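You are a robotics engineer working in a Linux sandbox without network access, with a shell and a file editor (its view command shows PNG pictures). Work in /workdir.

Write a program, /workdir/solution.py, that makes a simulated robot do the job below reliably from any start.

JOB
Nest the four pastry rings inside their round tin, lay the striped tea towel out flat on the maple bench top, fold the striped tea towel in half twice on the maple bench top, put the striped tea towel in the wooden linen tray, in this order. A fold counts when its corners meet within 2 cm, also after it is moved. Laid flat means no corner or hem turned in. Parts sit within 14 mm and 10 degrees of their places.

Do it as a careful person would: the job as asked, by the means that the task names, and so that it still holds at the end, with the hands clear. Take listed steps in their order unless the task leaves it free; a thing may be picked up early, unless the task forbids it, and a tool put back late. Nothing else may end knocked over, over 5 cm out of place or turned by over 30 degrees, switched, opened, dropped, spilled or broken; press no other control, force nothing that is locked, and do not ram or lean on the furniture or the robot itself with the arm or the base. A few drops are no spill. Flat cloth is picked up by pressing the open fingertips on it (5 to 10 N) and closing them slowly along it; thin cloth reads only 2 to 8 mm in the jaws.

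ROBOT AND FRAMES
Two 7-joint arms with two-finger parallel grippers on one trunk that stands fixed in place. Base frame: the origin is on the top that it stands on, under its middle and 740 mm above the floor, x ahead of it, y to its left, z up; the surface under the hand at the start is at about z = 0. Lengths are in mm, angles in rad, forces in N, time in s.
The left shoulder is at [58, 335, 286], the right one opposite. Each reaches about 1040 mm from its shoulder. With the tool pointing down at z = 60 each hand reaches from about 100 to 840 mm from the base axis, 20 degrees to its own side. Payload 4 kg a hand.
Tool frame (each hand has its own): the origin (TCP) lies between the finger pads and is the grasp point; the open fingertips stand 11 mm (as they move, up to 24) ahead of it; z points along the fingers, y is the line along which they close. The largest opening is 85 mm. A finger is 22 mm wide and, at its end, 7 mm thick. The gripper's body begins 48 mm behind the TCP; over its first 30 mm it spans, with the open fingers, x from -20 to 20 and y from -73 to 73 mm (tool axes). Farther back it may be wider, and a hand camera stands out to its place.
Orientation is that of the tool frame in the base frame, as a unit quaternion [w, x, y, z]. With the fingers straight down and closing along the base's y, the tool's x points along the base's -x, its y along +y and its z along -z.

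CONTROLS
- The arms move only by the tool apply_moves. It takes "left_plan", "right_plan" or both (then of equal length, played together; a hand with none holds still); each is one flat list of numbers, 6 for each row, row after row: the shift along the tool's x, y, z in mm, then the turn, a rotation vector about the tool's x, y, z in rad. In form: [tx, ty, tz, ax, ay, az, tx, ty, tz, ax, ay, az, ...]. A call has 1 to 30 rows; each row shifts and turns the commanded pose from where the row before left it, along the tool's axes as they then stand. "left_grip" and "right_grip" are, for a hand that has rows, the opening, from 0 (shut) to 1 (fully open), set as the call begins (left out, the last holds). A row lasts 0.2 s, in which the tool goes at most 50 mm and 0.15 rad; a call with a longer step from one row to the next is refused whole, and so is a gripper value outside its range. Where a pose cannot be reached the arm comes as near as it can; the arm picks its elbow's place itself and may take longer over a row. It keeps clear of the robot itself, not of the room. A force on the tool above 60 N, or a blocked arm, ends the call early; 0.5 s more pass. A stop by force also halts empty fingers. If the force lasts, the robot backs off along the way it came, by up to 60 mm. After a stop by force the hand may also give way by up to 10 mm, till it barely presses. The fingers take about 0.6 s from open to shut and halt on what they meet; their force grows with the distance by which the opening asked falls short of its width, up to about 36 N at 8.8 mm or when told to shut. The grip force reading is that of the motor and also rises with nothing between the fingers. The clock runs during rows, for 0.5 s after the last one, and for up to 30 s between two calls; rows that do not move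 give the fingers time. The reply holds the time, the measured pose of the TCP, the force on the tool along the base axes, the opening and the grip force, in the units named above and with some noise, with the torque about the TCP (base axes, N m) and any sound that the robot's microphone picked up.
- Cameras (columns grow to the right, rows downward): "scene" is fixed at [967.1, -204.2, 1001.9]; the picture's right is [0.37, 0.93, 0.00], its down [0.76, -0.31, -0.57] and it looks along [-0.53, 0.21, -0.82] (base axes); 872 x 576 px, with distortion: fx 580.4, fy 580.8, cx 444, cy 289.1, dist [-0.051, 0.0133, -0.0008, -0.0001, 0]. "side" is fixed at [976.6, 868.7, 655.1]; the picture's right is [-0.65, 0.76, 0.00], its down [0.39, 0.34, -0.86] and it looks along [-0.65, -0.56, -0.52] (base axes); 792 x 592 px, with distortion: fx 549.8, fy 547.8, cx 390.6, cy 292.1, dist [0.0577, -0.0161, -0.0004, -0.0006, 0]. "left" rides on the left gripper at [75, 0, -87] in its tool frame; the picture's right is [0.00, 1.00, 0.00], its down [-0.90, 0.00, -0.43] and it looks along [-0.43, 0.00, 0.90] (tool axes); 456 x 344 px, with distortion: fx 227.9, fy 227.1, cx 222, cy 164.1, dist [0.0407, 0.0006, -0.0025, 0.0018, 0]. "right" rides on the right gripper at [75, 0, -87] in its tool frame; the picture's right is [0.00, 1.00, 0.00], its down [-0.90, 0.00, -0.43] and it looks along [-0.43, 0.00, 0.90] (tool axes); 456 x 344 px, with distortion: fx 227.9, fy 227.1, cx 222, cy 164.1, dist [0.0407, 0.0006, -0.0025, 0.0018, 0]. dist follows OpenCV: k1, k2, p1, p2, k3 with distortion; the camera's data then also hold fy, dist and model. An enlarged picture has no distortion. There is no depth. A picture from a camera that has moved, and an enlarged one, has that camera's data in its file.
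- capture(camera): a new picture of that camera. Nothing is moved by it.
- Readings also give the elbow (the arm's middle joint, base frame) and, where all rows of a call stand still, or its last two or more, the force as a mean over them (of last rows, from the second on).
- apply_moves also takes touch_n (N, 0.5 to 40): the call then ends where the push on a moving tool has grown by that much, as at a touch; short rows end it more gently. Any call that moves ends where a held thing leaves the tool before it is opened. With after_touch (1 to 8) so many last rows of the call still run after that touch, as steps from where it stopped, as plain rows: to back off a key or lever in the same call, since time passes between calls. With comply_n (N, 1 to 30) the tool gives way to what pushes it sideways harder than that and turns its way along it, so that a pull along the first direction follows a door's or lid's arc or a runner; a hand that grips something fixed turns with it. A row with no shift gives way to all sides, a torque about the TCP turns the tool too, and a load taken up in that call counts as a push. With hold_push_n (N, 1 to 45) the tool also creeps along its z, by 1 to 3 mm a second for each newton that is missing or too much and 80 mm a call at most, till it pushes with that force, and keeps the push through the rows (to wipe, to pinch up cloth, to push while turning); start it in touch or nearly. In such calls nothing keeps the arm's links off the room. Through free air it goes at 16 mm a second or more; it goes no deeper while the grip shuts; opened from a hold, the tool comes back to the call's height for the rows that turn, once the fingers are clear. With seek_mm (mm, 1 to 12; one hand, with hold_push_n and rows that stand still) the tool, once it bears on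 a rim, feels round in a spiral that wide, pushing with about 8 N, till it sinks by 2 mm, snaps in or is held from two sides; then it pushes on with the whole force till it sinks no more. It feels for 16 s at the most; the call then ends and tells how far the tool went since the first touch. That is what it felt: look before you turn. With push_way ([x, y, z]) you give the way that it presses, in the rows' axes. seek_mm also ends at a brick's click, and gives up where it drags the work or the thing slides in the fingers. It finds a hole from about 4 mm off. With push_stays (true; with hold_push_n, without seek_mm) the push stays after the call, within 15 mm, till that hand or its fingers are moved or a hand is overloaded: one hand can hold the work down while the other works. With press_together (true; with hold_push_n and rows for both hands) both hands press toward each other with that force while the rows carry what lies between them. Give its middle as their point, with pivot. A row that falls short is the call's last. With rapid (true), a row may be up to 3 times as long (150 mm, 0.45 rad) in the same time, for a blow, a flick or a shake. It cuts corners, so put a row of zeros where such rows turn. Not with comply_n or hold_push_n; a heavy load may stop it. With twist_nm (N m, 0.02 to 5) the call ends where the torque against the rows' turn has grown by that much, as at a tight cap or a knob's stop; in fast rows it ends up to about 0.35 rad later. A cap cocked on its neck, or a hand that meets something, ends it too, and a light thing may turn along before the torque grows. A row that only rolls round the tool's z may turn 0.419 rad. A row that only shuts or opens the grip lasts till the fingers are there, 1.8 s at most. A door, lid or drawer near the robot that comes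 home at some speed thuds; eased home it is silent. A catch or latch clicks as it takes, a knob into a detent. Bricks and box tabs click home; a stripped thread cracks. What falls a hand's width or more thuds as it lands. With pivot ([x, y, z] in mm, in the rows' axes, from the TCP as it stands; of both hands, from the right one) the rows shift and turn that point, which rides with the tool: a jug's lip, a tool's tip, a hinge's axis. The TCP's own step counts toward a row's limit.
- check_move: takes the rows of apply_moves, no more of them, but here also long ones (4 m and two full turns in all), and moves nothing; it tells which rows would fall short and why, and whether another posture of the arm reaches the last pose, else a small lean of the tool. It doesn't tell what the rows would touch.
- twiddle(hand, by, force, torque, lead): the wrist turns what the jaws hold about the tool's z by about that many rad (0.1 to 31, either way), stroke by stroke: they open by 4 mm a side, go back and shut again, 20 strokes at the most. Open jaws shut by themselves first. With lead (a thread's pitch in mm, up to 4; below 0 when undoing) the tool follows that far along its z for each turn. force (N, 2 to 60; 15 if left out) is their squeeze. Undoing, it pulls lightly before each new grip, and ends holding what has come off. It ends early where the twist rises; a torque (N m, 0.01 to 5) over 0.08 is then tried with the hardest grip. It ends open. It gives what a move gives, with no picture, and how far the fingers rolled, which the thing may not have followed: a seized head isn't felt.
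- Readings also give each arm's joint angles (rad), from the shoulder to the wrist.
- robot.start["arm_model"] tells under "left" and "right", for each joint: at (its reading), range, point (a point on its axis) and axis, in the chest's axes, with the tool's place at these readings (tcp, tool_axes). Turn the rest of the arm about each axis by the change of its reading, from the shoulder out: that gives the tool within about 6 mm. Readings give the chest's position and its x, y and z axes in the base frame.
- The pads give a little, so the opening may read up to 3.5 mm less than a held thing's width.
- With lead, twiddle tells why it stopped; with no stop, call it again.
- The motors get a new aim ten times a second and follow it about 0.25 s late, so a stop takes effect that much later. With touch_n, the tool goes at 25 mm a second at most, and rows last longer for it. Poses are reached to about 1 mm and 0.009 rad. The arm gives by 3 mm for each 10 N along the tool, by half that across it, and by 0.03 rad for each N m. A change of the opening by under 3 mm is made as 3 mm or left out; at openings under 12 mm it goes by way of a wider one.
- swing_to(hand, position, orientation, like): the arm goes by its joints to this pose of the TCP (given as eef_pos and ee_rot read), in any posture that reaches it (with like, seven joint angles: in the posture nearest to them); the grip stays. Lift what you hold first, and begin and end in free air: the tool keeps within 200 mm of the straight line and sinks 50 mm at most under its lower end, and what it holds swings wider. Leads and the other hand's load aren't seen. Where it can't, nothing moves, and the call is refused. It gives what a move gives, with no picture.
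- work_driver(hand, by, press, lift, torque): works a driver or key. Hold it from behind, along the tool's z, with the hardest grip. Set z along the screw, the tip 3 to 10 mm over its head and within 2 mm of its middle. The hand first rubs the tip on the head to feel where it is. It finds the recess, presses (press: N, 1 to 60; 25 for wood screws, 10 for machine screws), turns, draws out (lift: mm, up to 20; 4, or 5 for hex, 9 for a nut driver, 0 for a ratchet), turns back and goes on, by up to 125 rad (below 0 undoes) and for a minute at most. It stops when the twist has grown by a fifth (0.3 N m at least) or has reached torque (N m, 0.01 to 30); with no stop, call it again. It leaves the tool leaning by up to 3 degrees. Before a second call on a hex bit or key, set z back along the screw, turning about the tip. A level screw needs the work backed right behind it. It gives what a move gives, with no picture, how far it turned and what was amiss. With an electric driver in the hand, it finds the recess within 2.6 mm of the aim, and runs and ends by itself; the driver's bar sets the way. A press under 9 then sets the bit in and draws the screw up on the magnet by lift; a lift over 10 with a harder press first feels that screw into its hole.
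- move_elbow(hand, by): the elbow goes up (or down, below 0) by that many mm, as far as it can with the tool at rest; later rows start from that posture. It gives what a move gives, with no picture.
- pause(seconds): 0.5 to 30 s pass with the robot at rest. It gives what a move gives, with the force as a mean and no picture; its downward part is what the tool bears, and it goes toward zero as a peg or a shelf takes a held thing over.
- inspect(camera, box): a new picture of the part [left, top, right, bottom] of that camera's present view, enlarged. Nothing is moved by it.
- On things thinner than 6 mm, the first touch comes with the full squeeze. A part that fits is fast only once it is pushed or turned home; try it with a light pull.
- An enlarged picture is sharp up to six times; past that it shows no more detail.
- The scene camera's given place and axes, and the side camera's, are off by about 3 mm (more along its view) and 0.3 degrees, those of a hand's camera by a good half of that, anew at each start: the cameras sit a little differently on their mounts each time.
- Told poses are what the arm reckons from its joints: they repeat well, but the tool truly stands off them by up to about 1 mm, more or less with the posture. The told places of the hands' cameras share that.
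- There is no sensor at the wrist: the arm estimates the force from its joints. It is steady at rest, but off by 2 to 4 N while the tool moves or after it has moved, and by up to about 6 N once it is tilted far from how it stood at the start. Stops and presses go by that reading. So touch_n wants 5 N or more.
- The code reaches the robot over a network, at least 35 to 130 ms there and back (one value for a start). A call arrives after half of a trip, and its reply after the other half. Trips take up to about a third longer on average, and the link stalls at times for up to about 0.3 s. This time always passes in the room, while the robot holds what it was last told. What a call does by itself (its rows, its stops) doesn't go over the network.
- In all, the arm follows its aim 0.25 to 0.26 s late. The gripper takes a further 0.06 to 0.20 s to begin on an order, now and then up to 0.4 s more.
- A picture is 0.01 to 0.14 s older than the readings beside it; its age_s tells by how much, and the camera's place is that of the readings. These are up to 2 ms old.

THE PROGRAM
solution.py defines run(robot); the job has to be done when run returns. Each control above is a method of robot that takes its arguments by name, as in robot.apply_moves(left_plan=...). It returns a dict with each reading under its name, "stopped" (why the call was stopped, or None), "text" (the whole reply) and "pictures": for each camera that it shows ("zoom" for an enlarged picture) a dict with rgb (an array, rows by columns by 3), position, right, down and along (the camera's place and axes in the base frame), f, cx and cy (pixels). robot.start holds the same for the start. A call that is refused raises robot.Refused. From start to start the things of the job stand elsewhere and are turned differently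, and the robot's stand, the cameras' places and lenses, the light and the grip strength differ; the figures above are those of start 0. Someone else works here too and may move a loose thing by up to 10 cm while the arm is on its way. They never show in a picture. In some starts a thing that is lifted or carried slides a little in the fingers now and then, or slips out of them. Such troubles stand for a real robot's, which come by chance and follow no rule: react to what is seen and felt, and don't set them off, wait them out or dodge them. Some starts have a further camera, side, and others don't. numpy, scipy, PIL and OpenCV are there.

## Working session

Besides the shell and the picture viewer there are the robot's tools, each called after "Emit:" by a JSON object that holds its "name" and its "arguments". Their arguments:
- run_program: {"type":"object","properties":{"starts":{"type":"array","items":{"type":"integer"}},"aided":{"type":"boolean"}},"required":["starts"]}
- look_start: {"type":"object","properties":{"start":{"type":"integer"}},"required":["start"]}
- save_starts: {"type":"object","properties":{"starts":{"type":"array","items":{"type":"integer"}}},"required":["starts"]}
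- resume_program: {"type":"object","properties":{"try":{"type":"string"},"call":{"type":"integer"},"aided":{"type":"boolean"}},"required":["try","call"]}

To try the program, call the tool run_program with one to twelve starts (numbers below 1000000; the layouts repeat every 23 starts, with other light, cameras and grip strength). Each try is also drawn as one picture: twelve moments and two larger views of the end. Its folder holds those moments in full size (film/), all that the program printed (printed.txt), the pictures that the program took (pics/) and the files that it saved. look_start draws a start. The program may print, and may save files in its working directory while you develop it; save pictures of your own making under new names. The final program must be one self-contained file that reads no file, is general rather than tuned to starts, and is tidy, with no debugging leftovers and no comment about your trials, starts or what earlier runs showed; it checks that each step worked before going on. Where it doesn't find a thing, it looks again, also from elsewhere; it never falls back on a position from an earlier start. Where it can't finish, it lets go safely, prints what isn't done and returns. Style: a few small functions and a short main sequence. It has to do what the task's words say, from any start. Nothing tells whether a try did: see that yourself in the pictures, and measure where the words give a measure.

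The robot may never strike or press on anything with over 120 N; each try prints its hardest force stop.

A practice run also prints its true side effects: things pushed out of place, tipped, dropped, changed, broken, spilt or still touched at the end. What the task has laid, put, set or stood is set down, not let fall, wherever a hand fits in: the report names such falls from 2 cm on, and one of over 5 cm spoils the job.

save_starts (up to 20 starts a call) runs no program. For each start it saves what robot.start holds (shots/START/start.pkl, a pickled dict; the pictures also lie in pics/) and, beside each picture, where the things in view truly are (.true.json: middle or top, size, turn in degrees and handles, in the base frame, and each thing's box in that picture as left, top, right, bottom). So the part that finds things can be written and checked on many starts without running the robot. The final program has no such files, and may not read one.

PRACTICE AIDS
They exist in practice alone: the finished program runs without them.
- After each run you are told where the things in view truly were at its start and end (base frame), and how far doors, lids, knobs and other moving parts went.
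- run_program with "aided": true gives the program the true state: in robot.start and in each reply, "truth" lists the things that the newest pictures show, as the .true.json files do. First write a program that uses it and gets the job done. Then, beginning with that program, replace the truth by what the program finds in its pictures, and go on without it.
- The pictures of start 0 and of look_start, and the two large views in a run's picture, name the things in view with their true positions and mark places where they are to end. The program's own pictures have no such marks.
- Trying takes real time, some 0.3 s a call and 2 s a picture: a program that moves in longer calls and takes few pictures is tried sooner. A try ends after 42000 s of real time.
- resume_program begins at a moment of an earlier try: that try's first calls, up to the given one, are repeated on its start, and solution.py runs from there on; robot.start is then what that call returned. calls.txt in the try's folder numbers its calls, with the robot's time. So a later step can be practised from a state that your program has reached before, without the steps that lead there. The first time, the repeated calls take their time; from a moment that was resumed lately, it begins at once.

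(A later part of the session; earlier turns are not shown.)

```bash
cd /workdir; cat src/20_vision.py src/25_finders.py src/45_tray.py src/90_debug.py
```

```text
# ---------------------------------------------------------------- pictures

def project(picture, points):
    rays = np.asarray(points, float) - picture["position"]
    depth = np.maximum(rays @ picture["along"], 1.0)
    x, y = rays @ picture["right"] / depth, rays @ picture["down"] / depth
    if "dist" in picture:
        k1, k2, p1, p2, k3 = picture["dist"]
        r = np.minimum(x * x + y * y, 2.0)
        gain = 1 + r * (k1 + r * (k2 + r * k3))
        x, y = x * gain + 2 * p1 * x * y + p2 * (r + 2 * x * x), y * gain + p1 * (r + 2 * y * y) + 2 * p2 * x * y
    return np.stack([picture["cx"] + picture["f"] * x, picture["cy"] + picture.get("fy", picture["f"]) * y], -1)


def sample(image, pixels, beyond=0.0):
    return ndimage.map_coordinates(image.astype(np.float32, copy=False), [pixels[..., 1], pixels[..., 0]],
                                   output=float, order=1, cval=beyond)


def disc(radius):
    size = 2 * int(round(radius)) + 1
    return cv2.getStructuringElement(cv2.MORPH_ELLIPSE, (size, size))


def morph(mask, operation, radius):
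    return cv2.morphologyEx(mask.astype(np.uint8), operation, disc(radius)) > 0


def largest(mask):
    labels, count = ndimage.label(mask)
    return labels == 1 + np.argmax(np.bincount(labels.ravel())[1:]) if count else mask


def edge_distance(mask):
    """Signed distance in pixels from a mask's edge; below 0 inside it."""
    out, inside = (cv2.distanceTransform(m.astype(np.uint8), cv2.DIST_L2, 5) for m in (~mask, mask))
    return np.where(mask, 0.5 - inside, out - 0.5).clip(-1e3, 1e3)


def tints(rgb, wood):
    """Brightness, red against green and green against blue, as logarithms relative to the bench's wood."""
    logs = np.log(cv2.GaussianBlur(rgb.astype(np.float32), (0, 0), 0.8) / wood + 0.04)
    return logs.mean(-1), logs[..., 0] - logs[..., 1], logs[..., 1] - logs[..., 2]


def colours(rgb, wood):
    _, red, yellow = tints(rgb, wood)
    masks = {"red": red > 0.35,
             "yellow": (yellow > 0.45) & (np.abs(red) < 0.25),
             "green": (red < -0.22) & (yellow > -0.06),
             "blue": yellow < -0.5}
    painted = np.any(list(masks.values()), 0)
    masks["grey"] = (red + yellow < -0.28) & ~painted
    masks["thing"] = masks["grey"] | painted
    return masks


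class Plan:
    """What pictures show of a level plane, seen from straight above: rows run along x, columns along y."""

    def __init__(self, pictures, low, high, z=0.0, step=2.0):
        self.low, self.step = np.array(low, float), step
        self.points = np.stack(np.meshgrid(*(np.arange(a, b, step) for a, b in zip(low, high)), indexing="ij"), -1)
        self.rgb = np.ones(self.points.shape[:2] + (3,), np.float32)
        self.seen = np.zeros(self.points.shape[:2], bool)
        for picture in pictures:
            pixels = project(picture, at_height(self.points, z)).astype(np.float32)
            fresh = (sample(picture["clear"], pixels) > 0.99) & ~self.seen
            rgb = cv2.remap(picture["rgb"], pixels, None, cv2.INTER_LINEAR) / picture["wood"]
            self.rgb[fresh] = rgb[fresh]
            self.seen |= fresh
        self.masks = colours(self.rgb, 1.0)

    def read(self, image, points, beyond=0.0):
        return sample(image, (np.asarray(points)[..., :2] - self.low)[..., ::-1] / self.step, beyond)

    def peak(self, score):
        return self.points[np.unravel_index(np.argmax(score), score.shape)]

    def morph(self, mask, operation, radius):
        return morph(mask, operation, radius / self.step)


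def fit_rect(plan, feature, size, near, far):
    """The rectangle along whose outline the feature falls most from `near` inside to `far` outside."""
    def bands(at, angle):
        return [rect_outline(Rect(at, angle, np.add(size, 2 * grow)), 80) for grow in (-near, far)]

    reach = int(norm(size) / 2 / plan.step) + 10
    found = []
    for angle in np.radians(np.arange(-90, 90, 2)):
        kernel = np.zeros((2 * reach + 1,) * 2, np.float32)
        for band, sign in zip(bands(np.zeros(2), angle), (1, -1)):
            np.add.at(kernel, tuple(np.round(band / plan.step + reach).astype(int).T), sign / len(band))
        score = cv2.filter2D(feature, -1, kernel, borderType=cv2.BORDER_CONSTANT)
        found.append((score.max(), angle, plan.peak(score)))
    score, angle, at = max(found, key=lambda f: f[0])
    return Rect(at, angle, size), score


def find_wooden(plan, tint, size, contrast):
    """A wooden rectangle on the bench, told from it by a tint that is higher by about `contrast`."""
    wood = plan.seen & ~plan.morph(plan.masks["thing"], cv2.MORPH_DILATE, 4) & (plan.points[..., 0] < BENCH_FRONT)
    feature = np.where(wood, np.clip(tint / contrast, -0.5, 1.5) - 0.5, 0).astype(np.float32)
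    rect, score = fit_rect(plan, feature, size, 4, 5)
    return rect if score > 0.3 else None


def find_board(pictures):
    plan = Plan(pictures, (120, 100), (620, 800), BOARD_HEIGHT)
    _, red, yellow = tints(plan.rgb, 1.0)
    return find_wooden(plan, red + yellow, BOARD_SIZE, 0.12)


def find_tray(pictures):
    plan = Plan(pictures, (40, -620), (620, 160), TRAY_HEIGHT)
    return find_wooden(plan, tints(plan.rgb, 1.0)[1], TRAY_SIZE, 0.1)


def find_tin(plan):
    """The middle of the one round patch of the tin's size that has grey in it and wood around it."""
    def share(mask, inner, outer):
        span = np.arange(-outer, outer + 1, plan.step)
        radius = np.hypot(*np.meshgrid(span, span))
        kernel = ((radius >= inner) & (radius <= outer)).astype(np.float32)
        return cv2.filter2D(mask.astype(np.float32), -1, kernel / kernel.sum(), borderType=cv2.BORDER_CONSTANT)

    thing, grey = plan.masks["thing"], plan.masks["grey"]
    thing = thing | (ndimage.binary_fill_holes(thing) & (tints(plan.rgb, 1.0)[0] < -0.7))
    score = (share(thing, 0, 34) + np.minimum(share(grey, 0, 36), 0.2) - share(grey, 42, 50)
             - 0.3 * share(thing, 38, 46))
    return plan.peak(score) if score.max() > 0.72 else None


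def towel_mask(plan, tin=None):
    """The largest patch of white and blue on the bench."""
    cloth = (plan.masks["grey"] | plan.masks["blue"]) & plan.seen
    if tin is not None:
        cloth &= norm(plan.points - tin[:2]) > TIN_DIAMETER / 2 + 10
    labels, count = ndimage.label(plan.morph(cloth, cv2.MORPH_OPEN, 4))
    if not count:
        return np.zeros_like(cloth)
    blue, white = (ndimage.sum(plan.masks[c], labels, range(1, count + 1)) for c in ("blue", "grey"))
    body = labels == 1 + np.argmax(np.minimum(3 * blue, white))
    return ndimage.binary_fill_holes(cloth & plan.morph(body, cv2.MORPH_DILATE, 6))


def find_ring(plan, colour, towel):
    """The rough middle of a ring; the towel's stripes don't count as the blue one."""
    mask = plan.masks[colour] & plan.seen & (plan.points[..., 0] < BENCH_FRONT + 20)
    if colour == "blue":
        white = plan.morph(plan.masks["grey"] & towel, cv2.MORPH_OPEN, 4)
        mask &= ~plan.morph(white, cv2.MORPH_DILATE, 14)
    radius = RINGS[colour] / 2
    amount = cv2.filter2D(mask.astype(np.float32), -1, disc((radius + 8) / plan.step).astype(np.float32))
    if amount.max() * plan.step ** 2 < 5 * radius:
        return None
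    near = plan.points[mask & (norm(plan.points - plan.peak(amount)) < radius + 14)]
    return np.array(cv2.minEnclosingCircle(near.astype(np.float32))[0])


def hull_mask(shape, pixels):
    mask = np.zeros(shape, np.uint8)
    if len(pixels) > 2:
        cv2.fillConvexPoly(mask, cv2.convexHull(np.round(np.clip(pixels, -3e3, 3e3) * 16).astype(np.int32)), 1, shift=4)
    return mask > 0


def ring_outline(picture, ring, diameter):
    """The points of a ring that bound its silhouette in a picture."""
    camera = picture["position"]
    axis = ring.axis if ring.axis @ (camera - ring.at) > 0 else -ring.axis
    ends = [ring.at + side * axis * RING_HEIGHT / 2 for side in (1, -1)]
    near, far = (circle(end, axis, diameter / 2 - 0.3) for end in ends)
    facing = np.sum((near - ends[0]) * (camera - near), -1) > 0
    sides = [np.linspace(near[i], far[i], 8) for i in np.flatnonzero(facing != np.roll(facing, 1))]
    return np.concatenate([near[~facing], far[facing]] + sides)


def tin_outline(picture, tin, diameter):
    return circle(tin.at, tin.axis, diameter / 2 - 1.0, 90)


def outline_field(picture, mask, outline, margin):
    """The outline's points that are in view, and each pixel's distance in mm from the edge of the mask near them."""
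    scale = norm(outline.mean(0) - picture["position"]) / picture["f"]
    near = edge_distance(hull_mask(mask.shape, project(picture, outline))) * scale < margin
    body = hull_mask(mask.shape, np.argwhere(morph(mask & near, cv2.MORPH_OPEN, 1))[:, ::-1])
    return picture, outline[sample(picture["clear"], project(picture, outline)) > 0.99], edge_distance(body) * scale


def fit_round(views, found, outline_of, diameter):
    """Shift and lean a round thing until its outline lies on those of the masks; also gives the share that does."""
    for margin, softness in ((16, 5.0), (10, 2.0), (4, 0.7), (3, 0.7)):
        start, sides = found, turn_onto(UP, found.axis)[:, :2] / 20
        fields = [outline_field(picture, mask, outline_of(picture, start, diameter), margin) for picture, mask in views]

        def misses(change):
            turn = turned(sides @ change[3:])
            gaps = [sample(field, project(picture, start.at + change[:3] + (points - start.at) @ turn.T), 20.0)
                    for picture, points, field in fields]
            return np.concatenate(gaps + [change * softness * [0.05, 0.05, 0.1, 0.1, 0.1]])

        fit = least_squares(misses, np.zeros(5), loss="cauchy", f_scale=softness, max_nfev=20)
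        found = Round(start.at + fit.x[:3], turned(sides @ fit.x[3:]) @ start.axis)
    agreement = np.sum(np.exp(-fit.fun[:-5] ** 2 / 2)) / max(len(fit.fun) - 5, 25)
    return Round(found.at, found.axis if found.axis[2] >= 0 else -found.axis), agreement


def ring_view(picture, colour, at):
    """A picture with the towel counted as hiding things, and the mask of a ring near this place."""
    masks, light = colours(picture["rgb"], picture["wood"]), tints(picture["rgb"], picture["wood"])[0]
    millimetre = picture["f"] / norm(at - picture["position"])
    white = morph(masks["grey"] & (light > -0.45), cv2.MORPH_OPEN, 3 * millimetre)
    towel = morph(morph(white, cv2.MORPH_CLOSE, 14 * millimetre), cv2.MORPH_DILATE, 3 * millimetre)
    mask = masks[colour] | (masks["grey"] & (light < -0.6) & (colour == "blue"))
    return dict(picture, clear=picture["clear"] * ~towel), mask & ~towel


def ring_top(ring):
    return ring.at + ring.axis * RING_HEIGHT / 2


def rim_shine(picture, mask, at):
    """For each pixel, how much it stands out as a thin bright line within a ring's mask, from 0 to 1."""
    millimetre = picture["f"] / norm(at - picture["position"])
    light = tints(picture["rgb"], picture["wood"])[0]
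    light = np.where(mask, light, -4).astype(np.float32)
    ridge = cv2.morphologyEx(light, cv2.MORPH_TOPHAT, disc(1.5 * millimetre))
    return picture, cv2.GaussianBlur(ridge.clip(0, 0.4) / 0.4, (0, 0), 0.9 * millimetre)


def shine_on(shines, points):
    return np.concatenate([sample(shine, project(picture, points)) for picture, shine in shines], -1)


def fit_rim(views, ring, diameter):
    """Shift and lean a standing ring until its top edge lies on the bright line in the pictures."""
    shines, sides = [rim_shine(*view, ring.at) for view in views], turn_onto(UP, ring.axis)[:, :2] / 20

    def changed(change):
        axis = turned(sides @ change[3:]) @ ring.axis
        return Round(ring_top(ring) + change[:3] - axis * RING_HEIGHT / 2, axis)

    def dullness(change):
        trial = changed(change)
        return -np.sqrt(shine_on(shines, circle(ring_top(trial), trial.axis, diameter / 2 - RIM_INSET, 90)) + 0.1).mean()

    return changed(minimize(dullness, np.zeros(5), method="Powell", options={"xtol": 0.01, "ftol": 1e-5}).x)


def fit_ring(pictures, colour, guesses):
    views = [ring_view(picture, colour, guesses[0].at) for picture in pictures]
    fits = [fit_round(views, guess, ring_outline, RINGS[colour]) for guess in guesses]
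    ring, agreement = max(fits, key=lambda fit: fit[1])
    if agreement < 0.6:
        return None
    return fit_rim(views, ring, RINGS[colour]) if tilt(ring.axis) < 0.8 else ring


def ring_in_tin(pictures, tin, colour):
    """A ring as it stands upright on the tin's floor, if it does."""
    top = tin.at + (TIN_FLOOR - TIN_HEIGHT + RING_HEIGHT) * UP
    shines = [rim_shine(picture, colours(picture["rgb"], picture["wood"])[colour], top) for picture in pictures]
    span = np.arange(-1, 1.01, 0.025) * (TIN_DIAMETER - RINGS[colour]) / 2
    tops = top + at_height(np.array(list(product(span, span))), 0)
    shine = shine_on(shines, tops[:, None] + circle(0 * UP, UP, RINGS[colour] / 2 - RIM_INSET))
    best = np.argmax(np.sqrt(shine + 0.1).mean(-1))
    return Round(tops[best] - RING_HEIGHT / 2 * UP, UP) if np.mean(shine[best] > 0.12) > 0.8 else None


def slid_down(picture, colour, ring):
    """How far a held ring hangs below where it should be, by the near edge of its lower end."""
    foot, radius = ring.at - ring.axis * RING_HEIGHT / 2, RINGS[colour] / 2 - 0.9
    edge = circle(foot, ring.axis, radius)
    edge = edge[(edge - foot) @ unit(at_height(picture["position"] - foot, 0)) > 0.7 * radius]
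    field, drops = edge_distance(colours(picture["rgb"], picture["wood"])[colour]), np.arange(-3, 14, 0.5)
    misses = np.abs(np.median(sample(field, project(picture, edge - drops[:, None, None] * UP), 99), -1))
    return drops[np.argmin(misses)] if misses.min() < 2 else 0.0


def fit_tin(pictures, guess):
    """The empty tin, level or not."""
    views = [(picture, colours(picture["rgb"], picture["wood"])["thing"]) for picture in pictures]
    tin, agreement = fit_round(views, guess, tin_outline, TIN_DIAMETER)
    return tin if agreement > 0.6 else None


def fit_level_tin(picture, near):
    """A level tin by the step in colour at its outer edge, which shows also where it mirrors the rings."""
    layers = tints(picture["rgb"], picture["wood"])
    for reach in (12, 1.5):
        span = np.linspace(-reach, reach, 25)
        middles = near + at_height(np.array(list(product(span, span))), 0)
        inside, outside = (project(picture, middles[:, None] + circle(0 * UP, UP, TIN_DIAMETER / 2 + grow))
                           for grow in (-1.7, 0.3))
        step = sum(np.abs(sample(layer, inside) - sample(layer, outside)) for layer in layers)
        wood = np.abs(sample(layers[1], outside)) + np.abs(sample(layers[2], outside)) < 0.3
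        score = (np.minimum(step, 0.4) / 0.4 * wood).mean(-1)
        near = middles[np.argmax(score)]
    return Round(near, UP) if score.max() > 0.5 else None


def ring_guesses(xy):
    """A ring standing or lying at about this place."""
    axes = [UP] + [at_height(heading(a), 0) for a in np.arange(4) * np.pi / 4]
    return [Round(at_height(xy, 20), axis) for axis in axes]




# ---------------------------------------------------------------- the tray

TRAY_WALL = 8
EASY_Y = 105  # where across the bench both hands work best together
ROOM = (TOWEL_LONG / 2 + 38, TOWEL_LONG / 2 + 22)  # wanted from the flat towel's middle to the tray and to the board


def look_down(bot, hand, at, distance, size, others=()):
    """A picture of a stretch of the bench from above, with the other hands named taken out of the way."""
    tips = tips_of(view_pose(at_height(at, 0), distance, -np.pi))
    bot.rise([hand, *others], TRAVEL_HEIGHT)
    bot.unwind([hand, *others])
    ways = {other: [parked(other)] for other in others}
    bot.follow({**ways, hand: [fingertips(hand, tips, tips[2], -np.pi)]}, grips={hand: MAX_OPENING}, rest=1)
    return bot.look(hand, at_height(rect_outline(Rect(np.asarray(at, float)[:2], 0, size)), 10))


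def measure_wooden(bot, hand, finder, places):
    """The tray or the board, by a hand's camera."""
    for place in places:
        found = finder([look_down(bot, hand, place, 520, (460, 560))])
        if found:
            return found
    raise Trouble("the tray or the board is nowhere to be seen")


def measure_tray(bot):
    tray = measure_wooden(bot, "right", find_tray, [(380, -290), (380, -150), (420, -420)])
    return tray._replace(angle=(tray.angle + np.pi / 2) % np.pi - np.pi / 2)


def slide_tray(bot, tray, shift):
    """Take the tray by the middle of its left wall and slide it over the bench."""
    wall = tray.at + rect_axes(tray)[1] * (TRAY_SIZE[1] - TRAY_WALL) / 2
    nearest = norm(np.linspace(wall, wall + shift, 8) - SHOULDERS["right"][:2]).min()
    lean = 1.1 * least_lean(nearest, TRAY_HEIGHT) * rect_axes(tray)[0]
    bot.move("right", fingertips("right", wall, 90, tray.angle - np.pi, 30),
             fingertips("right", wall, TRAY_HEIGHT + 8, tray.angle - np.pi, 30, lean), grip=30)
    if bot.feel("right", -22 * UP, 5):
        raise Trouble("the fingers met the tray's rim")
    bot.grip({"right": 0})
    held = TRAY_WALL - 4 < bot.opening("right") < TRAY_WALL + 3
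    if held:
        bot.shift({"right": at_height(shift, 0)}, 15)
    bot.grip({"right": 24})
    bot.rise(["right"], TRAVEL_HEIGHT)
    if not held:
        raise Trouble("the fingers did not get hold of the tray")


def side_toward_towel(rect, sign):
    outline = rect_outline(rect)
    return sign * np.max(sign * outline[outline[:, 0] > BENCH_FRONT - TOWEL_SHORT - 30, 1])


class Bench:
    """The free stretch of the bench between the tray and the board, and how far the tray was slid to widen it."""

    def __init__(self, bot):
        self.bot, self.slid, self.middle, self.has_room = bot, np.zeros(2), EASY_Y, False

    @property
    def folding_y(self):
        return np.clip(EASY_Y, self.middle - 95, self.middle + 95)

    def move_tray(self, tray, shift):
        slide_tray(self.bot, tray, shift)
        moved = measure_tray(self.bot)
        self.slid = self.slid + (shift if norm(moved.at - tray.at - shift) > 25 else moved.at - tray.at)
        return moved

    def make_room(self):
        board = measure_wooden(self.bot, "left", find_board, [(420, 440), (420, 300), (420, 560)])
        tray, high = measure_tray(self.bot), side_toward_towel(board, -1) - ROOM[1]
        lack = side_toward_towel(tray, 1) + ROOM[0] - high
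        if lack > 8:
            tray = self.move_tray(tray, np.array([max(135 - rect_corners(tray)[:, 0].min(), 0), -lack]))
        self.middle, self.has_room = (side_toward_towel(tray, 1) + ROOM[0] + high) / 2, True

    def bring_tray(self):
        """Slide the tray beside the folded towel, where both hands can work in it."""
        tray, place, self.has_room = measure_tray(self.bot), np.array([395, self.folding_y - 310]), False
        for _ in range(3):
            if norm(place - tray.at) < 25:
                return tray
            try:
                tray = self.move_tray(tray, place - tray.at)
            except Trouble:
                tray = measure_tray(self.bot)
        raise Trouble("the tray would not come within reach of both hands")

    def restore(self):
        for _ in range(3):
            if norm(self.slid) < 10:
                return
            with suppress(Trouble):
                self.move_tray(measure_tray(self.bot), -self.slid)
        raise Trouble("the tray is not back in its place")




# ================= development only
import builtins, functools, pickle, time, traceback
_log = open('log.txt', 'w'); _S = {'n': 0, 'pics': []}
def _fmt(v):
    if isinstance(v, Round): return f"R({np.round(v.at,1).tolist()} t{np.degrees(tilt(v.axis)):.0f})"
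    if isinstance(v, Pose): return f"P({np.round(v.at).tolist()})"
    if isinstance(v, Rect): return f"Rect({np.round(v.at).tolist()} {np.degrees(v.angle):.1f} {np.round(v.size).tolist()})"
    if isinstance(v, np.ndarray): return str(np.round(v, 1).tolist()) if v.size < 17 else f'arr{v.shape}'
    if isinstance(v, dict): return 'pic' if 'rgb' in v else '{' + ','.join(f'{k}:{_fmt(x)}' for k, x in v.items()) + '}'
    if isinstance(v, (list, tuple)): return '[' + ','.join(map(_fmt, v[:8])) + ']'
    if isinstance(v, (float, np.floating)): return f'{v:.2f}'
    if isinstance(v, (Bot, Plan)): return ''
    return str(v)
def log(*a): builtins.print(f"[{_S['n']}|{_S.get('t',0):.0f}]", *map(_fmt, a), file=_log, flush=True)
def print(*a): log("PRINT", *a)
def _truth(name):
    for o in _S.get('truth', []):
        if name in o['name'] and 'centre' in o:
            if 'own_corners' in o: return {k: v for k, v in o.items() if k not in ('box', 'name', 'corners', 'centre')}
            return o['centre'], o['tilt']
class _Spy:
    def __init__(s, r):
        s.r = r; s.start = r.start; s.Refused = r.Refused
        if len(s.start.get('pictures') or {}) < 3:
            reps = {c: r.capture(camera=c) for c in ('left', 'right', 'scene')}
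            s.start = dict(r.start if 'left_eef_pos' in r.start else r.pause(seconds=0.5), pictures={c: p['pictures'][c] for c, p in reps.items()}, truth=reps['scene'].get('truth'))
    def __getattr__(s, name):
        def call(**kw):
            rep = getattr(s.r, name)(**kw); _S['n'] += 1
            if 't' in rep: _S['t'] = rep['t']
            if rep.get('truth'): _S['truth'] = rep['truth']
            extra = [l for l in rep['text'].split('\n') if not l.startswith(('left_', 'right_', 'chest', 't:', 'stops so far', 'left joints', 'right joints'))]
            if name == 'apply_moves':
                log('   mv', *[f"{h[0]}{np.round(rep[h+'_eef_pos']).astype(int).tolist()} F{np.round(rep[h+'_ft_force']).astype(int).tolist()} w{rep[h+'_grip_width']}/{rep[h+'_grasp_force']} j{np.round(rep[h+'_joint angles'][:3],1).tolist()}".replace(', ', ',') for h in HANDS if h + '_plan' in kw], len(kw.get('left_plan', kw.get('right_plan'))) // 6, *extra)
            elif name not in ('capture', 'inspect'): log('   ', name, *extra)
            return rep
        return call
def _trace(name, truth=None):
    f = globals().get(name)
    if f is None: return
    @functools.wraps(f)
    def g(*a, **k):
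        if truth is None: log('>', name, *a)
        try: r = f(*a, **k)
        except Trouble as e: log('! ', name, str(e)); raise
        if truth is not None or r is not None: log('<', name, r, *([] if not truth else ['TRUE', _truth(truth(a))]))
        return r
    globals()[name] = g
_look = Bot.look
def _look2(s, camera, around=None):
    p = _look(s, camera, around)
    pickle.dump(dict(p, clear=p['clear'].astype(np.uint8), camera=camera, truth=_S.get('truth')), open(f"p{_S['n']:03d}.pkl", 'wb')); return p
Bot.look = _look2
for _n in ('survey_rings', 'level_tin', 'stand_up', 'nest_ring', 'let_go_of_ring', 'set_down'): _trace(_n)
_trace('fit_tin', lambda a: 'round tin'); _trace('fit_ring', lambda a: a[1] + ' pastry'); _trace('ring_in_tin', lambda a: a[2] + ' pastry'); _trace('mount_error', 0); _trace('slid_down', 0); _trace('fit_level_tin', lambda a: 'round tin'); _trace('lower_into_tin')
_run = run
def run(robot):
    t0 = time.time()
    try: _run(_Spy(robot))
    except Exception: log(traceback.format_exc()); builtins.print(traceback.format_exc().strip().split('\n')[-1][:120])
    log('real', time.time() - t0)
```

```bash
cd /workdir; for f in dev/xlib.py dev/hooks.py dev/q6.py dev/u1.py dev/lastn.sh dev/sum7.py dev/sum8.py dev/tm.py; do echo "#### $f"; cat $f; done
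```

```text
#### dev/xlib.py

# ---- experiment helpers
_T = []
def tt():
    t = _truth('tea towel') or {'own_corners': np.zeros((4, 3)), 'lies_open': 0, 'top_z': 0}; return np.array(t['own_corners']), t
def _c(a): return str(np.round(a).astype(int).tolist()).replace(' ', '')
def state(bot, tag=''):
    bot.robot.capture(camera='scene'); c, t = tt()
    log('STATE', tag, f"open {t['lies_open']} top {t['top_z']:.0f} pairs {norm(c[0] - c[1]):.0f},{norm(c[2] - c[3]):.0f} all {max(norm(a - b) for a in c for b in c):.0f}", _c(c)); return c
def snap(bot, cam, centre, w, h, label='', px=300):
    now = bot.camera_now(cam); d = (np.array(centre) - now['position']) @ now['along']
    p = project(now, np.array([centre], float))[0]; size = np.array(bot.robot.start['pictures'][cam]['rgb'].shape[1::-1]); half = np.array([w, h]) / 2 * now['f'] / d
    p = np.clip(p, half, size - half); box = [int(v) for v in (*np.maximum(p - half, 0), *np.minimum(p + half, size))]
    pic = bot.robot.inspect(camera=cam, box=box)['pictures']['zoom']; im = np.ascontiguousarray(pic['rgb'][..., ::-1])
    if pic['down'][2] > 0.3: im = np.ascontiguousarray(im[::-1, ::-1])
    im = cv2.resize(im, (px, int(px * h / w)), interpolation=cv2.INTER_AREA)
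    cv2.putText(im, label, (3, 14), 0, 0.45, (0, 0, 255), 1); _T.append(im)
def sheet_out(name, cols):
    if not _T: return
    H = max(i.shape[0] for i in _T); W = max(i.shape[1] for i in _T); rows = -(-len(_T) // cols); out = np.zeros((rows * H, cols * W, 3), np.uint8)
    for k, i in enumerate(_T): out[k // cols * H:k // cols * H + i.shape[0], k % cols * W:k % cols * W + i.shape[1]] = i
    cv2.imwrite(name + '.png', out); _T.clear()
def swing(bot, hand, pose):
    x, y, z, w = Rotation.from_matrix(pose.axes).as_quat().tolist()
    bot.readings = bot.robot.swing_to(hand=hand, position=pose.at.tolist(), orientation=[w, x, y, z])
def side_view(bot, x, y, z=75):
    s = 0.7071
    for ax in (np.array([[0, -s, -s], [-1, 0, 0], [0, s, -s]]).T, np.array([[0, -s, -s], [1, 0, 0], [0, s, -s]]).T):
        if np.linalg.det(ax) > 0: break
    bot.grip({'right': 85})
    swing(bot, 'right', Pose(np.array([x, y, 220.]), ax))
    p = bot.pose('right'); bot.send({'right': [Pose(p.at + (np.array([x, y, z]) - p.at) * t, p.axes) for t in np.linspace(0, 1, 6)]})
#### dev/hooks.py

V = {}
_find_cloth = find_cloth
def find_cloth(picture, z):
    cl = _find_cloth(picture, z)
    try:
        c, t = tt(); s = fit_sheet(cl)
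        gap = max(norm(a - b) for a in c for b in c)
        log('SEEN', f"open {t['lies_open']} top {t['top_z']:.0f} area {cloth_area(cl) / TOWEL_LONG / TOWEL_SHORT:.2f} miss {_c(s.missing)} len {_c(side_lengths(s))} pairs {norm(c[0] - c[1]):.0f},{norm(c[2] - c[3]):.0f} all {gap:.0f}", 'T', _c(c), 'S', _c(s.corners))
    except Exception as e: log('SEEN ?', repr(e))
    return cl
_pinch = pinch
def pinch(bot, spots, kind, still=(0, 0)):
    n = _S['n']; r = _pinch(bot, spots, kind, still)
    steps = max(5, int(np.ceil((kind.opening - max(kind.thickest, 9)) / 9.5)))
    log('PINCH', *[f"{h[0]}{bot.opening(h)}/{bot.readings[h + '_grasp_force']:.0f}" for h in spots], 'jam' * ((_S['n'] - n - 5 - steps) // 2))
    if V.get('snap') and kind.force > 10:
        for h in spots: snap(bot, h, tips_of(bot.pose(h)), 110, 90, f'{h[0]} w{bot.opening(h)}', 250)
    return r
_carry = carry
def carry(bot, hold, way, step=48, rest=0, lean=None):
    _carry(bot, hold, way, step, rest, lean)
    if V.get('lay') and V.get('aided'): state(bot, 'hang' if rest else 'laid')
_lay_doubled = lay_doubled
def lay_doubled(*a, **k):
    V['lay'] = 1
    try: _lay_doubled(*a, **k)
    finally: V['lay'] = 0
def _step(name):
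    f = globals()[name]
    def g(*a, **k):
        log('STEP', name + (str(a[2]) if name == 'smooth_corner' else a[1][0].upper() if name == 'trail' else '')); r = f(*a, **k)
        if name == 'stretch': log('span', r)
        if name == 'spread_towel': log('STAGE flat')
        if name == 'nest_rings': log('STAGE room')
        if name == 'lay_in_tray': log('STAGE tray', [o['centre'] for o in _S.get('truth', []) if 'centre' in o and ('towel' in o['name'] or 'tray' in o['name'])])
        return r
    globals()[name] = g
for _n in ('nest_rings', 'spread_towel', 'trail', 'take_long_hem', 'lay_inward', 'lay_outward', 'draw_into_place', 'smooth_corner', 'fold_across', 'fold_along', 'move_folded', 'slide_tray', 'slide_cloth', 'stretch', 'set_cloth_down', 'lay_in_tray'): _step(_n)
_trace('measure_wooden', lambda a: 'linen tray' if a[1] == 'right' else 'drying')
#### dev/q6.py

PATIENCE = 700
for _n in ('pitch_tent',): _step(_n)
_take_ridge = take_ridge
def take_ridge(bot, goal):
    n = _S['n']
    try: _take_ridge(bot, goal)
    finally: log('PINCH ridge', bot.opening('left'), bot.opening('right'), 'calls', _S['n'] - n); log('STEP fold_along')
V['aided'] = 1
#### dev/u1.py

def look2(bot, tag, p, w=300, h=260, cam='scene'): state(bot, tag); snap(bot, cam, np.array(p, float), w, h, tag, 380)
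def mid_tips(bot): return (tips_of(bot.pose('left')) + tips_of(bot.pose('right'))) / 2
def film_carry(bot, each=False):
    global carry
    plain = carry
    def filmed(bot, hold, way, step=48, rest=0, lean=None):
        if not V.get('once') and V.get('f2'): V['once'] = 1; look2(bot, f'shut {bot.opening("left")} {bot.opening("right")}', mid_tips(bot) * [1, 1, 0.7])
        for part in ([[w] for w in way] if each and not rest else [way]):
            plain(bot, hold, part, step, rest, lean); m = mid_tips(bot); look2(bot, f'z{m[2]:.0f}', m * [1, 1, 0.5], *V.get('box', (300, 260)))
    carry = filmed
_fre = find_ridge_end
def find_ridge_end(bot, guess):
    e = _fre(bot, guess); log('PINCH end', (e - tips_of(guess)) @ guess.axes, e); return e
def t_step(bot, each):
    tray = measure_tray(bot); sheet = fit_sheet(see_towel(bot, "left", (290, 115), 350, (280, 360), 7))
    film_carry(bot, each); move_folded(bot, sheet, tray); bot.park(['left'])
    s = fit_sheet(see_towel(bot, "right", tray.at, 400, (340, 340), TRAY_FLOOR + 7)); state(bot, f'END {s.hems.mean(0) - tray.at}')
    snap(bot, 'right', at_height(tray.at, 10), 340, 295, 'end', 380)
def _run(robot):
    bot = resumed(robot); n = bot.n
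    try:
        if n in (100, 104, 111, 101, 108): t_step(bot, True)
        elif n in (106, 107, 110):
            sheet = fit_sheet(see_towel(bot, "left", (FLAT_X, 105), 480, (400, 340), 5)); V['f2'] = 1
            film_carry(bot); fold_along(bot, sheet, 105); snap(bot, 'left', np.array([290, 115, 10.]), 340, 295, 'end', 380)
    finally: sheet_out('exp', 4)
#### dev/lastn.sh
#!/bin/bash
cd /workdir; date; ds=$(ls -d runs/*/ | tail -${1:-1}); for d in $ds; do echo $d; grep -E "STATE|TRIAL|PRINT|Trouble:|Error|PINCH" $d/log.txt | cut -c1-200; done
python3 -c "
import cv2,numpy as np,sys
ims=[cv2.imread(d+'exp.png') for d in sys.argv[1:]]; ims=[i for i in ims if i is not None]
if ims: w=max(i.shape[1] for i in ims); cv2.imwrite('v/exp.png',np.vstack([np.pad(i,((0,0),(0,w-i.shape[1]),(0,0))) for i in ims]))" $ds
#### dev/sum7.py
import sys,glob,re,ast,numpy as np
for run in sys.argv[1:]:
  for d in sorted(glob.glob(f'/workdir/runs/{run}_start*'),key=lambda s:int(s.split('start')[1])):
    out=[];stage=None;last=''
    for l in open(d+'/log.txt'):
        m=re.search(r'STEP (\w+)',l)
        if m:
            stage=m.group(1)
            k={'lay_outward':'O','lay_inward':'I','take_long_hem':'H','draw_into_place':'D','set_cloth_down':'down','slide_cloth':'','trailL':'tL','trailR':'tR','fold_across':'|F1','pitch_tent':'|F2','move_folded':'|T'}.get(stage,'')
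            if stage.startswith('smooth'): k='s'+stage[-1]
            if stage=='slide_cloth' and 'D'!=(out or [''])[-1]: k='slide'
            if k: out.append(k)
        m=re.search(r'\] span (\d+)',l)
        if m and out and out[-1] in('tL','tR'): out[-1]+=m.group(1)
        if 'PINCH' in l and stage in('pitch_tent','move_folded'): out.append(re.sub(r'/\d+|0 | calls',' ',l.split('PINCH')[1]).strip().replace('  ',' ').replace('ridge ','R'))
        if 'STATE hang' in l:
            c=np.array(ast.literal_eval(l[l.index('[['):]));
            if stage!='fold_across': out.append(str((c[:,2]-c[:,2].min()).tolist()).replace(' ',''))
        if 'STATE laid' in l: out.append('->'+re.search(r'pairs (\S+)',l).group(1)+('' if stage=='fold_across' else '/'+re.search(r'all (\S+)',l).group(1)))
        if 'SEEN' in l and stage in('fold_along','move_folded','slide_cloth') and ' all ' in l and int(re.search(r'all (\S+)',l).group(1))<200: out.append('='+re.search(r'all (\S+)',l).group(1))
        if 'PRINT' in l: out.append('!'+l.split('PRINT')[1].replace('Beginning again with the towel:','').replace('the ','').strip()[:42]+'!')
        if 'Error' in l: out.append(l.strip())
    print(d.split('start')[-1],' '.join(out))
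#### dev/sum8.py
"""corner offsets in the towel's frame (v away from 2nd crease, u away from 1st crease), relative to the mean; order bottom..top"""
import sys,glob,re,ast,numpy as np
for run in sys.argv[1:]:
  for d in sorted(glob.glob(f'/workdir/runs/{run}_start*'),key=lambda s:int(s.split('start')[1])):
    stage=None;last=None;order=None
    for l in open(d+'/log.txt'):
        m=re.search(r'STEP (\w+)',l)
        if m:
            stage=m.group(1)
            if stage=='fold_across':
                k=[np.argmin(np.linalg.norm(last[0][:,:2]-p,axis=1)) for p in last[1]]; order=[k[3],k[0],k[1],k[2]]
        if ' SEEN ' in l and ' T [[' in l:
            c=np.array(ast.literal_eval(re.search(r' T (\S+)',l).group(1)),float); s=np.array(ast.literal_eval(re.search(r' S (\S+)',l).group(1)),float); last=(c,s)
            if stage=='fold_across':
                q=c[order]; print(d.split('start')[-1],'F1 far v,u,z',*[f'{x:.0f}' for x in (q[0]-q[1])*[1,-1,1]],'| near',*[f'{x:.0f}' for x in (q[3]-q[2])*[-1,-1,1]],order)
            elif stage in('fold_along','move_folded','slide_cloth') and order and np.ptp(c,axis=0).max()<90:
                q=c[order]; k=np.argmin(np.linalg.norm(s-q[:,:2].mean(0),axis=1)); e=[s[k]-s[k-1],s[k]-s[k-3]]; e.sort(key=np.linalg.norm); v,u=[x/np.linalg.norm(x) for x in e]
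                o=q[:,:2]-q[1:3,:2].mean(0); f=lambda a:str(np.round(a).astype(int).tolist()).replace(' ','')
                print('   ',stage[:6],'v',f(o@v),'u',f(o@u),'z',f(q[:,2]-q[:,2].min()),'3D',round(max(np.linalg.norm(a-b) for a in q for b in q)),'2D',round(max(np.linalg.norm((a-b)[:2]) for a in q for b in q)))
#### dev/tm.py
"""montage of logged pictures: tm.py out cols width run:n,n,n run:n ..."""
import sys,os; sys.path.insert(0,'/workdir/dev')
from off import *
def towel_truth(p):
    for o in p.get('truth') or []:
        if 'own_corners' in o: return np.array(o['own_corners'])
def show(run,n,w,mark=True):
    p=L(run,n); im=bgr(p); s=w/im.shape[1]
    im=cv2.resize(im,None,fx=s,fy=s,interpolation=cv2.INTER_AREA)
    c=towel_truth(p)
    if c is not None and mark:
        for i,u in enumerate(project(p,c)*s):
            u=tuple(np.clip(u,-999,2999).astype(int).tolist()); cv2.circle(im,u,2,(0,0,255),-1); cv2.putText(im,str(i),(u[0]+4,u[1]-4),0,0.45,(0,0,255),1)
    cv2.putText(im,f"{run.split('start')[1]}:{n}",(3,14),0,0.5,(0,255,255),1)
    return im
if __name__=='__main__':
    out,cols,w=sys.argv[1],int(sys.argv[2]),int(sys.argv[3]); ims=[]
    for a in sys.argv[4:]:
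        run,ns=a.split(':')
        if ns in('scene','left','right','all'):
            ns=[int(f[1:-4]) for f in sorted(os.listdir('/workdir/runs/'+run)) if f.endswith('.pkl') and int(f[1:-4])>5 and ns in('all',L(run,int(f[1:-4]))['camera'])]
        else: ns=[int(n) for n in ns.split(',')]
        ims+=[show(run,n,w) for n in ns]
    mont(ims,cols,'/workdir/v/'+out+'.png')
```

View /workdir/v/exp.png

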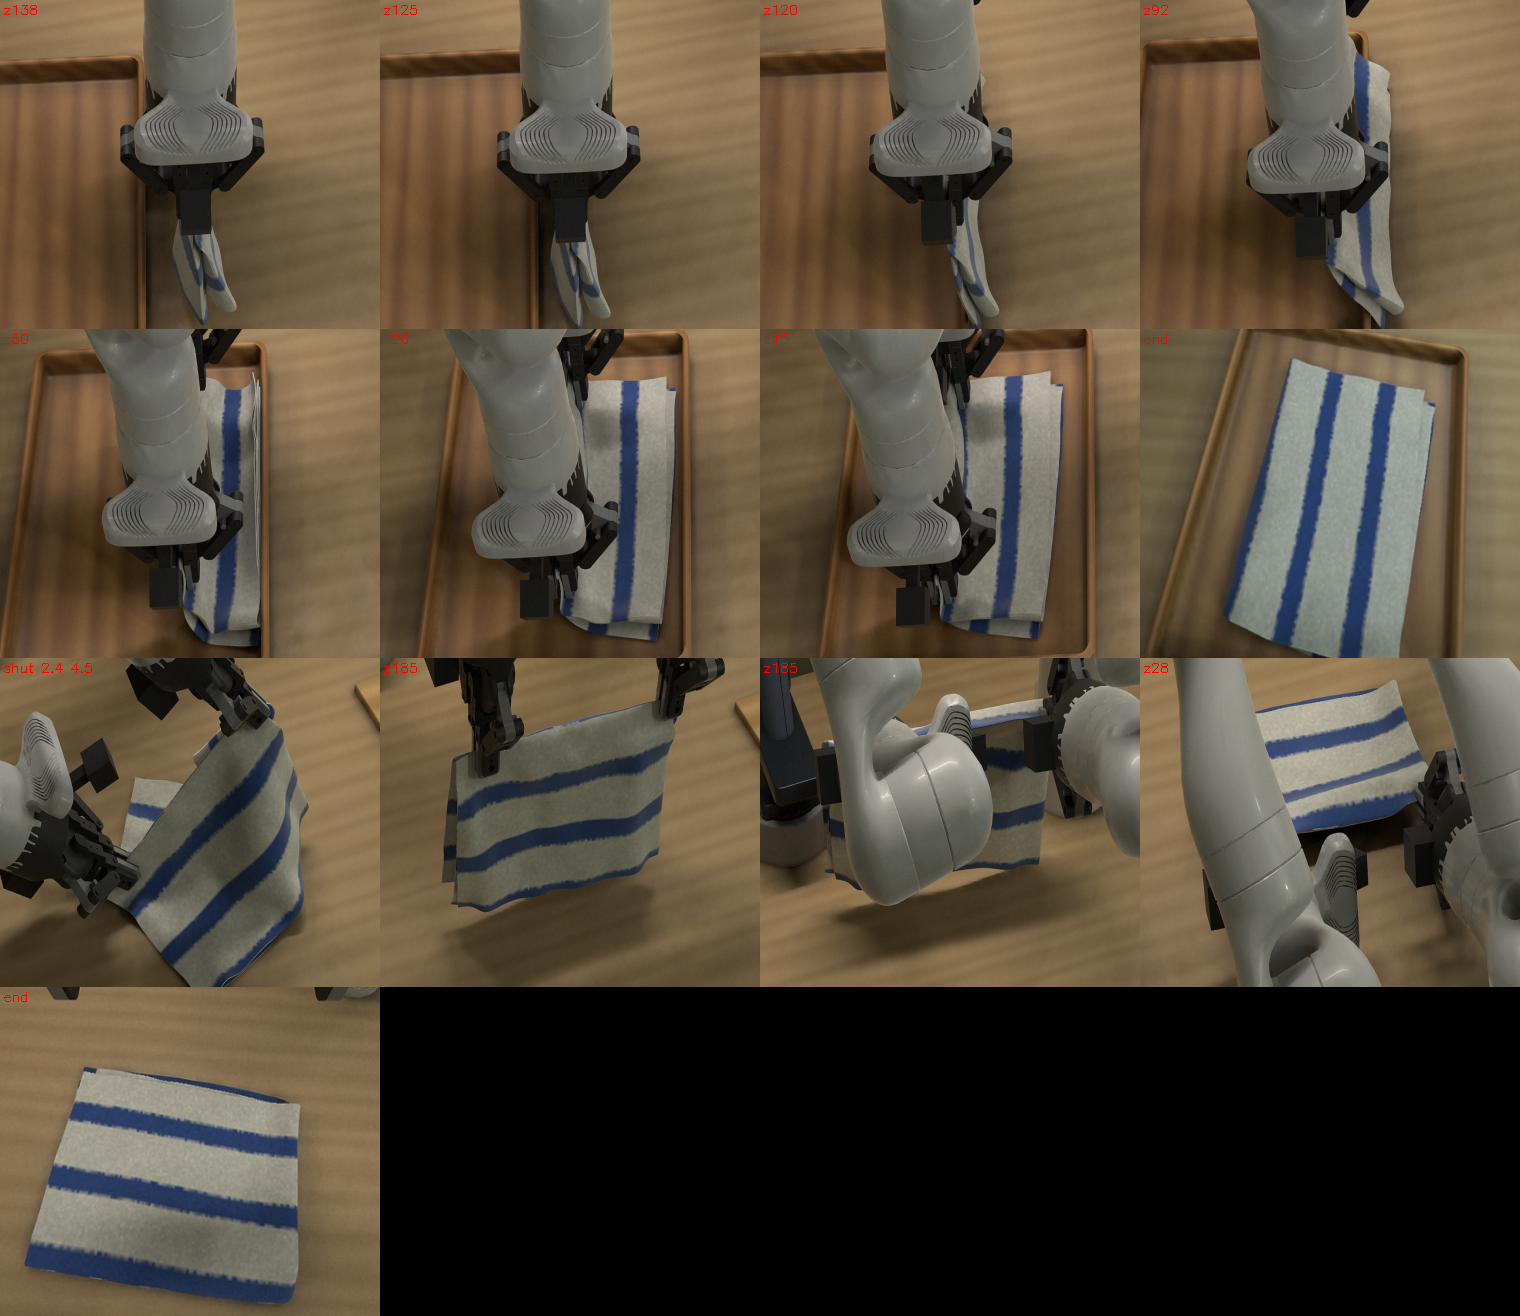

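```bash
cd /workdir; python3 dev/sum8.py 043 | head -70; cat dev/w.py | cut -c1-300 | tail -12; grep -E "STATE" runs/046*/log.txt | cut -c1-160
```

```text
100 F1 far v,u,z -3 5 5 | near 1 10 5 [np.int64(1), np.int64(0), np.int64(3), np.int64(2)]
    fold_a v [-14,-2,2,-6] u [3,3,-3,10] z [0,2,2,8] 3D 17 2D 17
    move_f v [-14,0,0,-13] u [-22,1,-1,11] z [0,4,6,10] 3D 35 2D 33
    slide_ v [-13,0,0,-13] u [-23,1,-1,10] z [0,3,5,9] 3D 35 2D 33
101 F1 far v,u,z -1 -1 5 | near -0 6 2 [np.int64(1), np.int64(0), np.int64(3), np.int64(2)]
    fold_a v [-10,-3,3,-5] u [0,1,-1,5] z [0,2,2,3] 3D 13 2D 13
    move_f v [-1,-1,1,-16] u [-4,1,-1,9] z [0,1,2,4] 3D 20 2D 20
    slide_ v [-2,-1,1,-17] u [-4,1,-1,8] z [0,1,2,3] 3D 21 2D 21
102 F1 far v,u,z 2 4 5 | near -2 8 1 [np.int64(0), np.int64(1), np.int64(2), np.int64(3)]
    fold_a v [-9,-3,3,-2] u [7,3,-3,0] z [0,10,9,10] 3D 18 2D 16
    move_f v [-5,-1,1,-9] u [10,3,-3,-1] z [0,10,10,10] 3D 17 2D 14
    slide_ v [-5,-1,1,-9] u [9,2,-2,-1] z [0,10,11,11] 3D 17 2D 13
103 F1 far v,u,z 18 2 1 | near -22 40 0 [np.int64(1), np.int64(0), np.int64(3), np.int64(2)]
104 F1 far v,u,z -1 4 3 | near -2 9 7 [np.int64(1), np.int64(0), np.int64(3), np.int64(2)]
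    fold_a v [-12,-1,1,-9] u [-2,2,-2,4] z [0,2,3,12] 3D 15 2D 13
    move_f v [-20,-1,1,-17] u [6,4,-4,0] z [0,0,0,11] 3D 25 2D 25
    slide_ v [-18,-1,1,-17] u [6,4,-4,1] z [0,1,1,11] 3D 22 2D 22
106 F1 far v,u,z 3 2 2 | near -1 13 2 [np.int64(1), np.int64(0), np.int64(3), np.int64(2)]
107 F1 far v,u,z 1 4 6 | near -3 14 3 [np.int64(1), np.int64(0), np.int64(3), np.int64(2)]
    fold_a v [-13,3,-3,-20] u [4,-1,1,23] z [0,1,3,6] 3D 35 2D 35
108 F1 far v,u,z 3 5 1 | near -2 9 1 [np.int64(1), np.int64(0), np.int64(3), np.int64(2)]
    fold_a v [-11,-3,3,-5] u [1,2,-2,4] z [0,0,0,9] 3D 14 2D 14
    move_f v [-4,-3,3,-14] u [5,4,-4,3] z [0,1,2,9] 3D 20 2D 18
    slide_ v [-4,-2,2,-15] u [5,5,-5,3] z [0,1,2,9] 3D 20 2D 18
110 F1 far v,u,z -10 -2 13 | near -1 10 -1 [np.int64(3), np.int64(2), np.int64(1), np.int64(0)]
    fold_a v [-37,16,-16,-19] u [-5,-6,6,13] z [0,3,6,5] 3D 54 2D 54
111 F1 far v,u,z 0 1 1 | near -1 11 2 [np.int64(1), np.int64(0), np.int64(3), np.int64(2)]
    fold_a v [-15,-1,1,-7] u [4,3,-3,9] z [0,2,2,5] 3D 18 2D 18
    move_f v [-31,-14,14,-1] u [7,7,-7,2] z [0,3,0,3] 3D 49 2D 49
    slide_ v [-32,-14,14,-3] u [6,7,-7,1] z [0,3,0,3] 3D 49 2D 49
TRIES = {20691: (101, {'left': [163.0, 132.0, 89.0], 'right': [163.0, 143.0, 103.0], 'scene': [163.0, 134.0, 94.0]}, [[-0.9, 1.2, -1.2], [1.6, 0.9, 0.8]]), 18617: (100, {'left': [148.0, 129.0, 94.0], 'right': [150.0, 136.0, 102.0], 'scene': [164.0, 136.0, 97.0]}, [[-1.1, -0.1, 0.6], [2.9, -0.1, 1.4]
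def resumed(robot):
    n, w, m = TRIES[min(TRIES, key=lambda k: abs(k - abs(sum(robot.start['pictures']['scene']['position'])) * 10))]
    bot = Bot(robot); bot.wood = {k: np.float32(v) for k, v in w.items()}; bot.mounts = dict(zip(HANDS, np.array(m))); bot.n = n; V['aided'] = 1; return bot
[18|391] STATE z138 open 0.06 top 182 pairs 25,30 all 53 [[322,-10,19],[324,-35,18],[315,12,40],[329,-7,21]]
[21|392] STATE z125 open 0.07 top 169 pairs 24,29 all 53 [[319,-20,6],[321,-44,4],[314,3,28],[327,-14,8]]
[24|394] STATE z120 open 0.07 top 164 pairs 9,25 all 31 [[314,-45,5],[319,-51,1],[306,-37,26],[319,-46,7]]
[27|395] STATE z92 open 0.12 top 136 pairs 16,18 all 27 [[313,-36,5],[318,-51,1],[305,-33,16],[318,-37,4]]
[30|396] STATE z50 open 0.14 top 95 pairs 6,14 all 15 [[308,-67,36],[313,-66,33],[300,-71,38],[314,-68,40]]
[33|398] STATE z26 open 0.18 top 71 pairs 5,17 all 18 [[306,-73,9],[311,-74,7],[297,-81,15],[311,-73,10]]
[36|399] STATE z15 open 0.19 top 58 pairs 5,21 all 21 [[305,-91,9],[309,-92,7],[292,-103,14],[309,-92,10]]
[45|410] STATE END [6.14941035 8.75049301] open 0.25 top 36 pairs 5,20 all 21 [[312,-88,9],[317,-89,7],[301,-100,16],[317,-89,11]]
```

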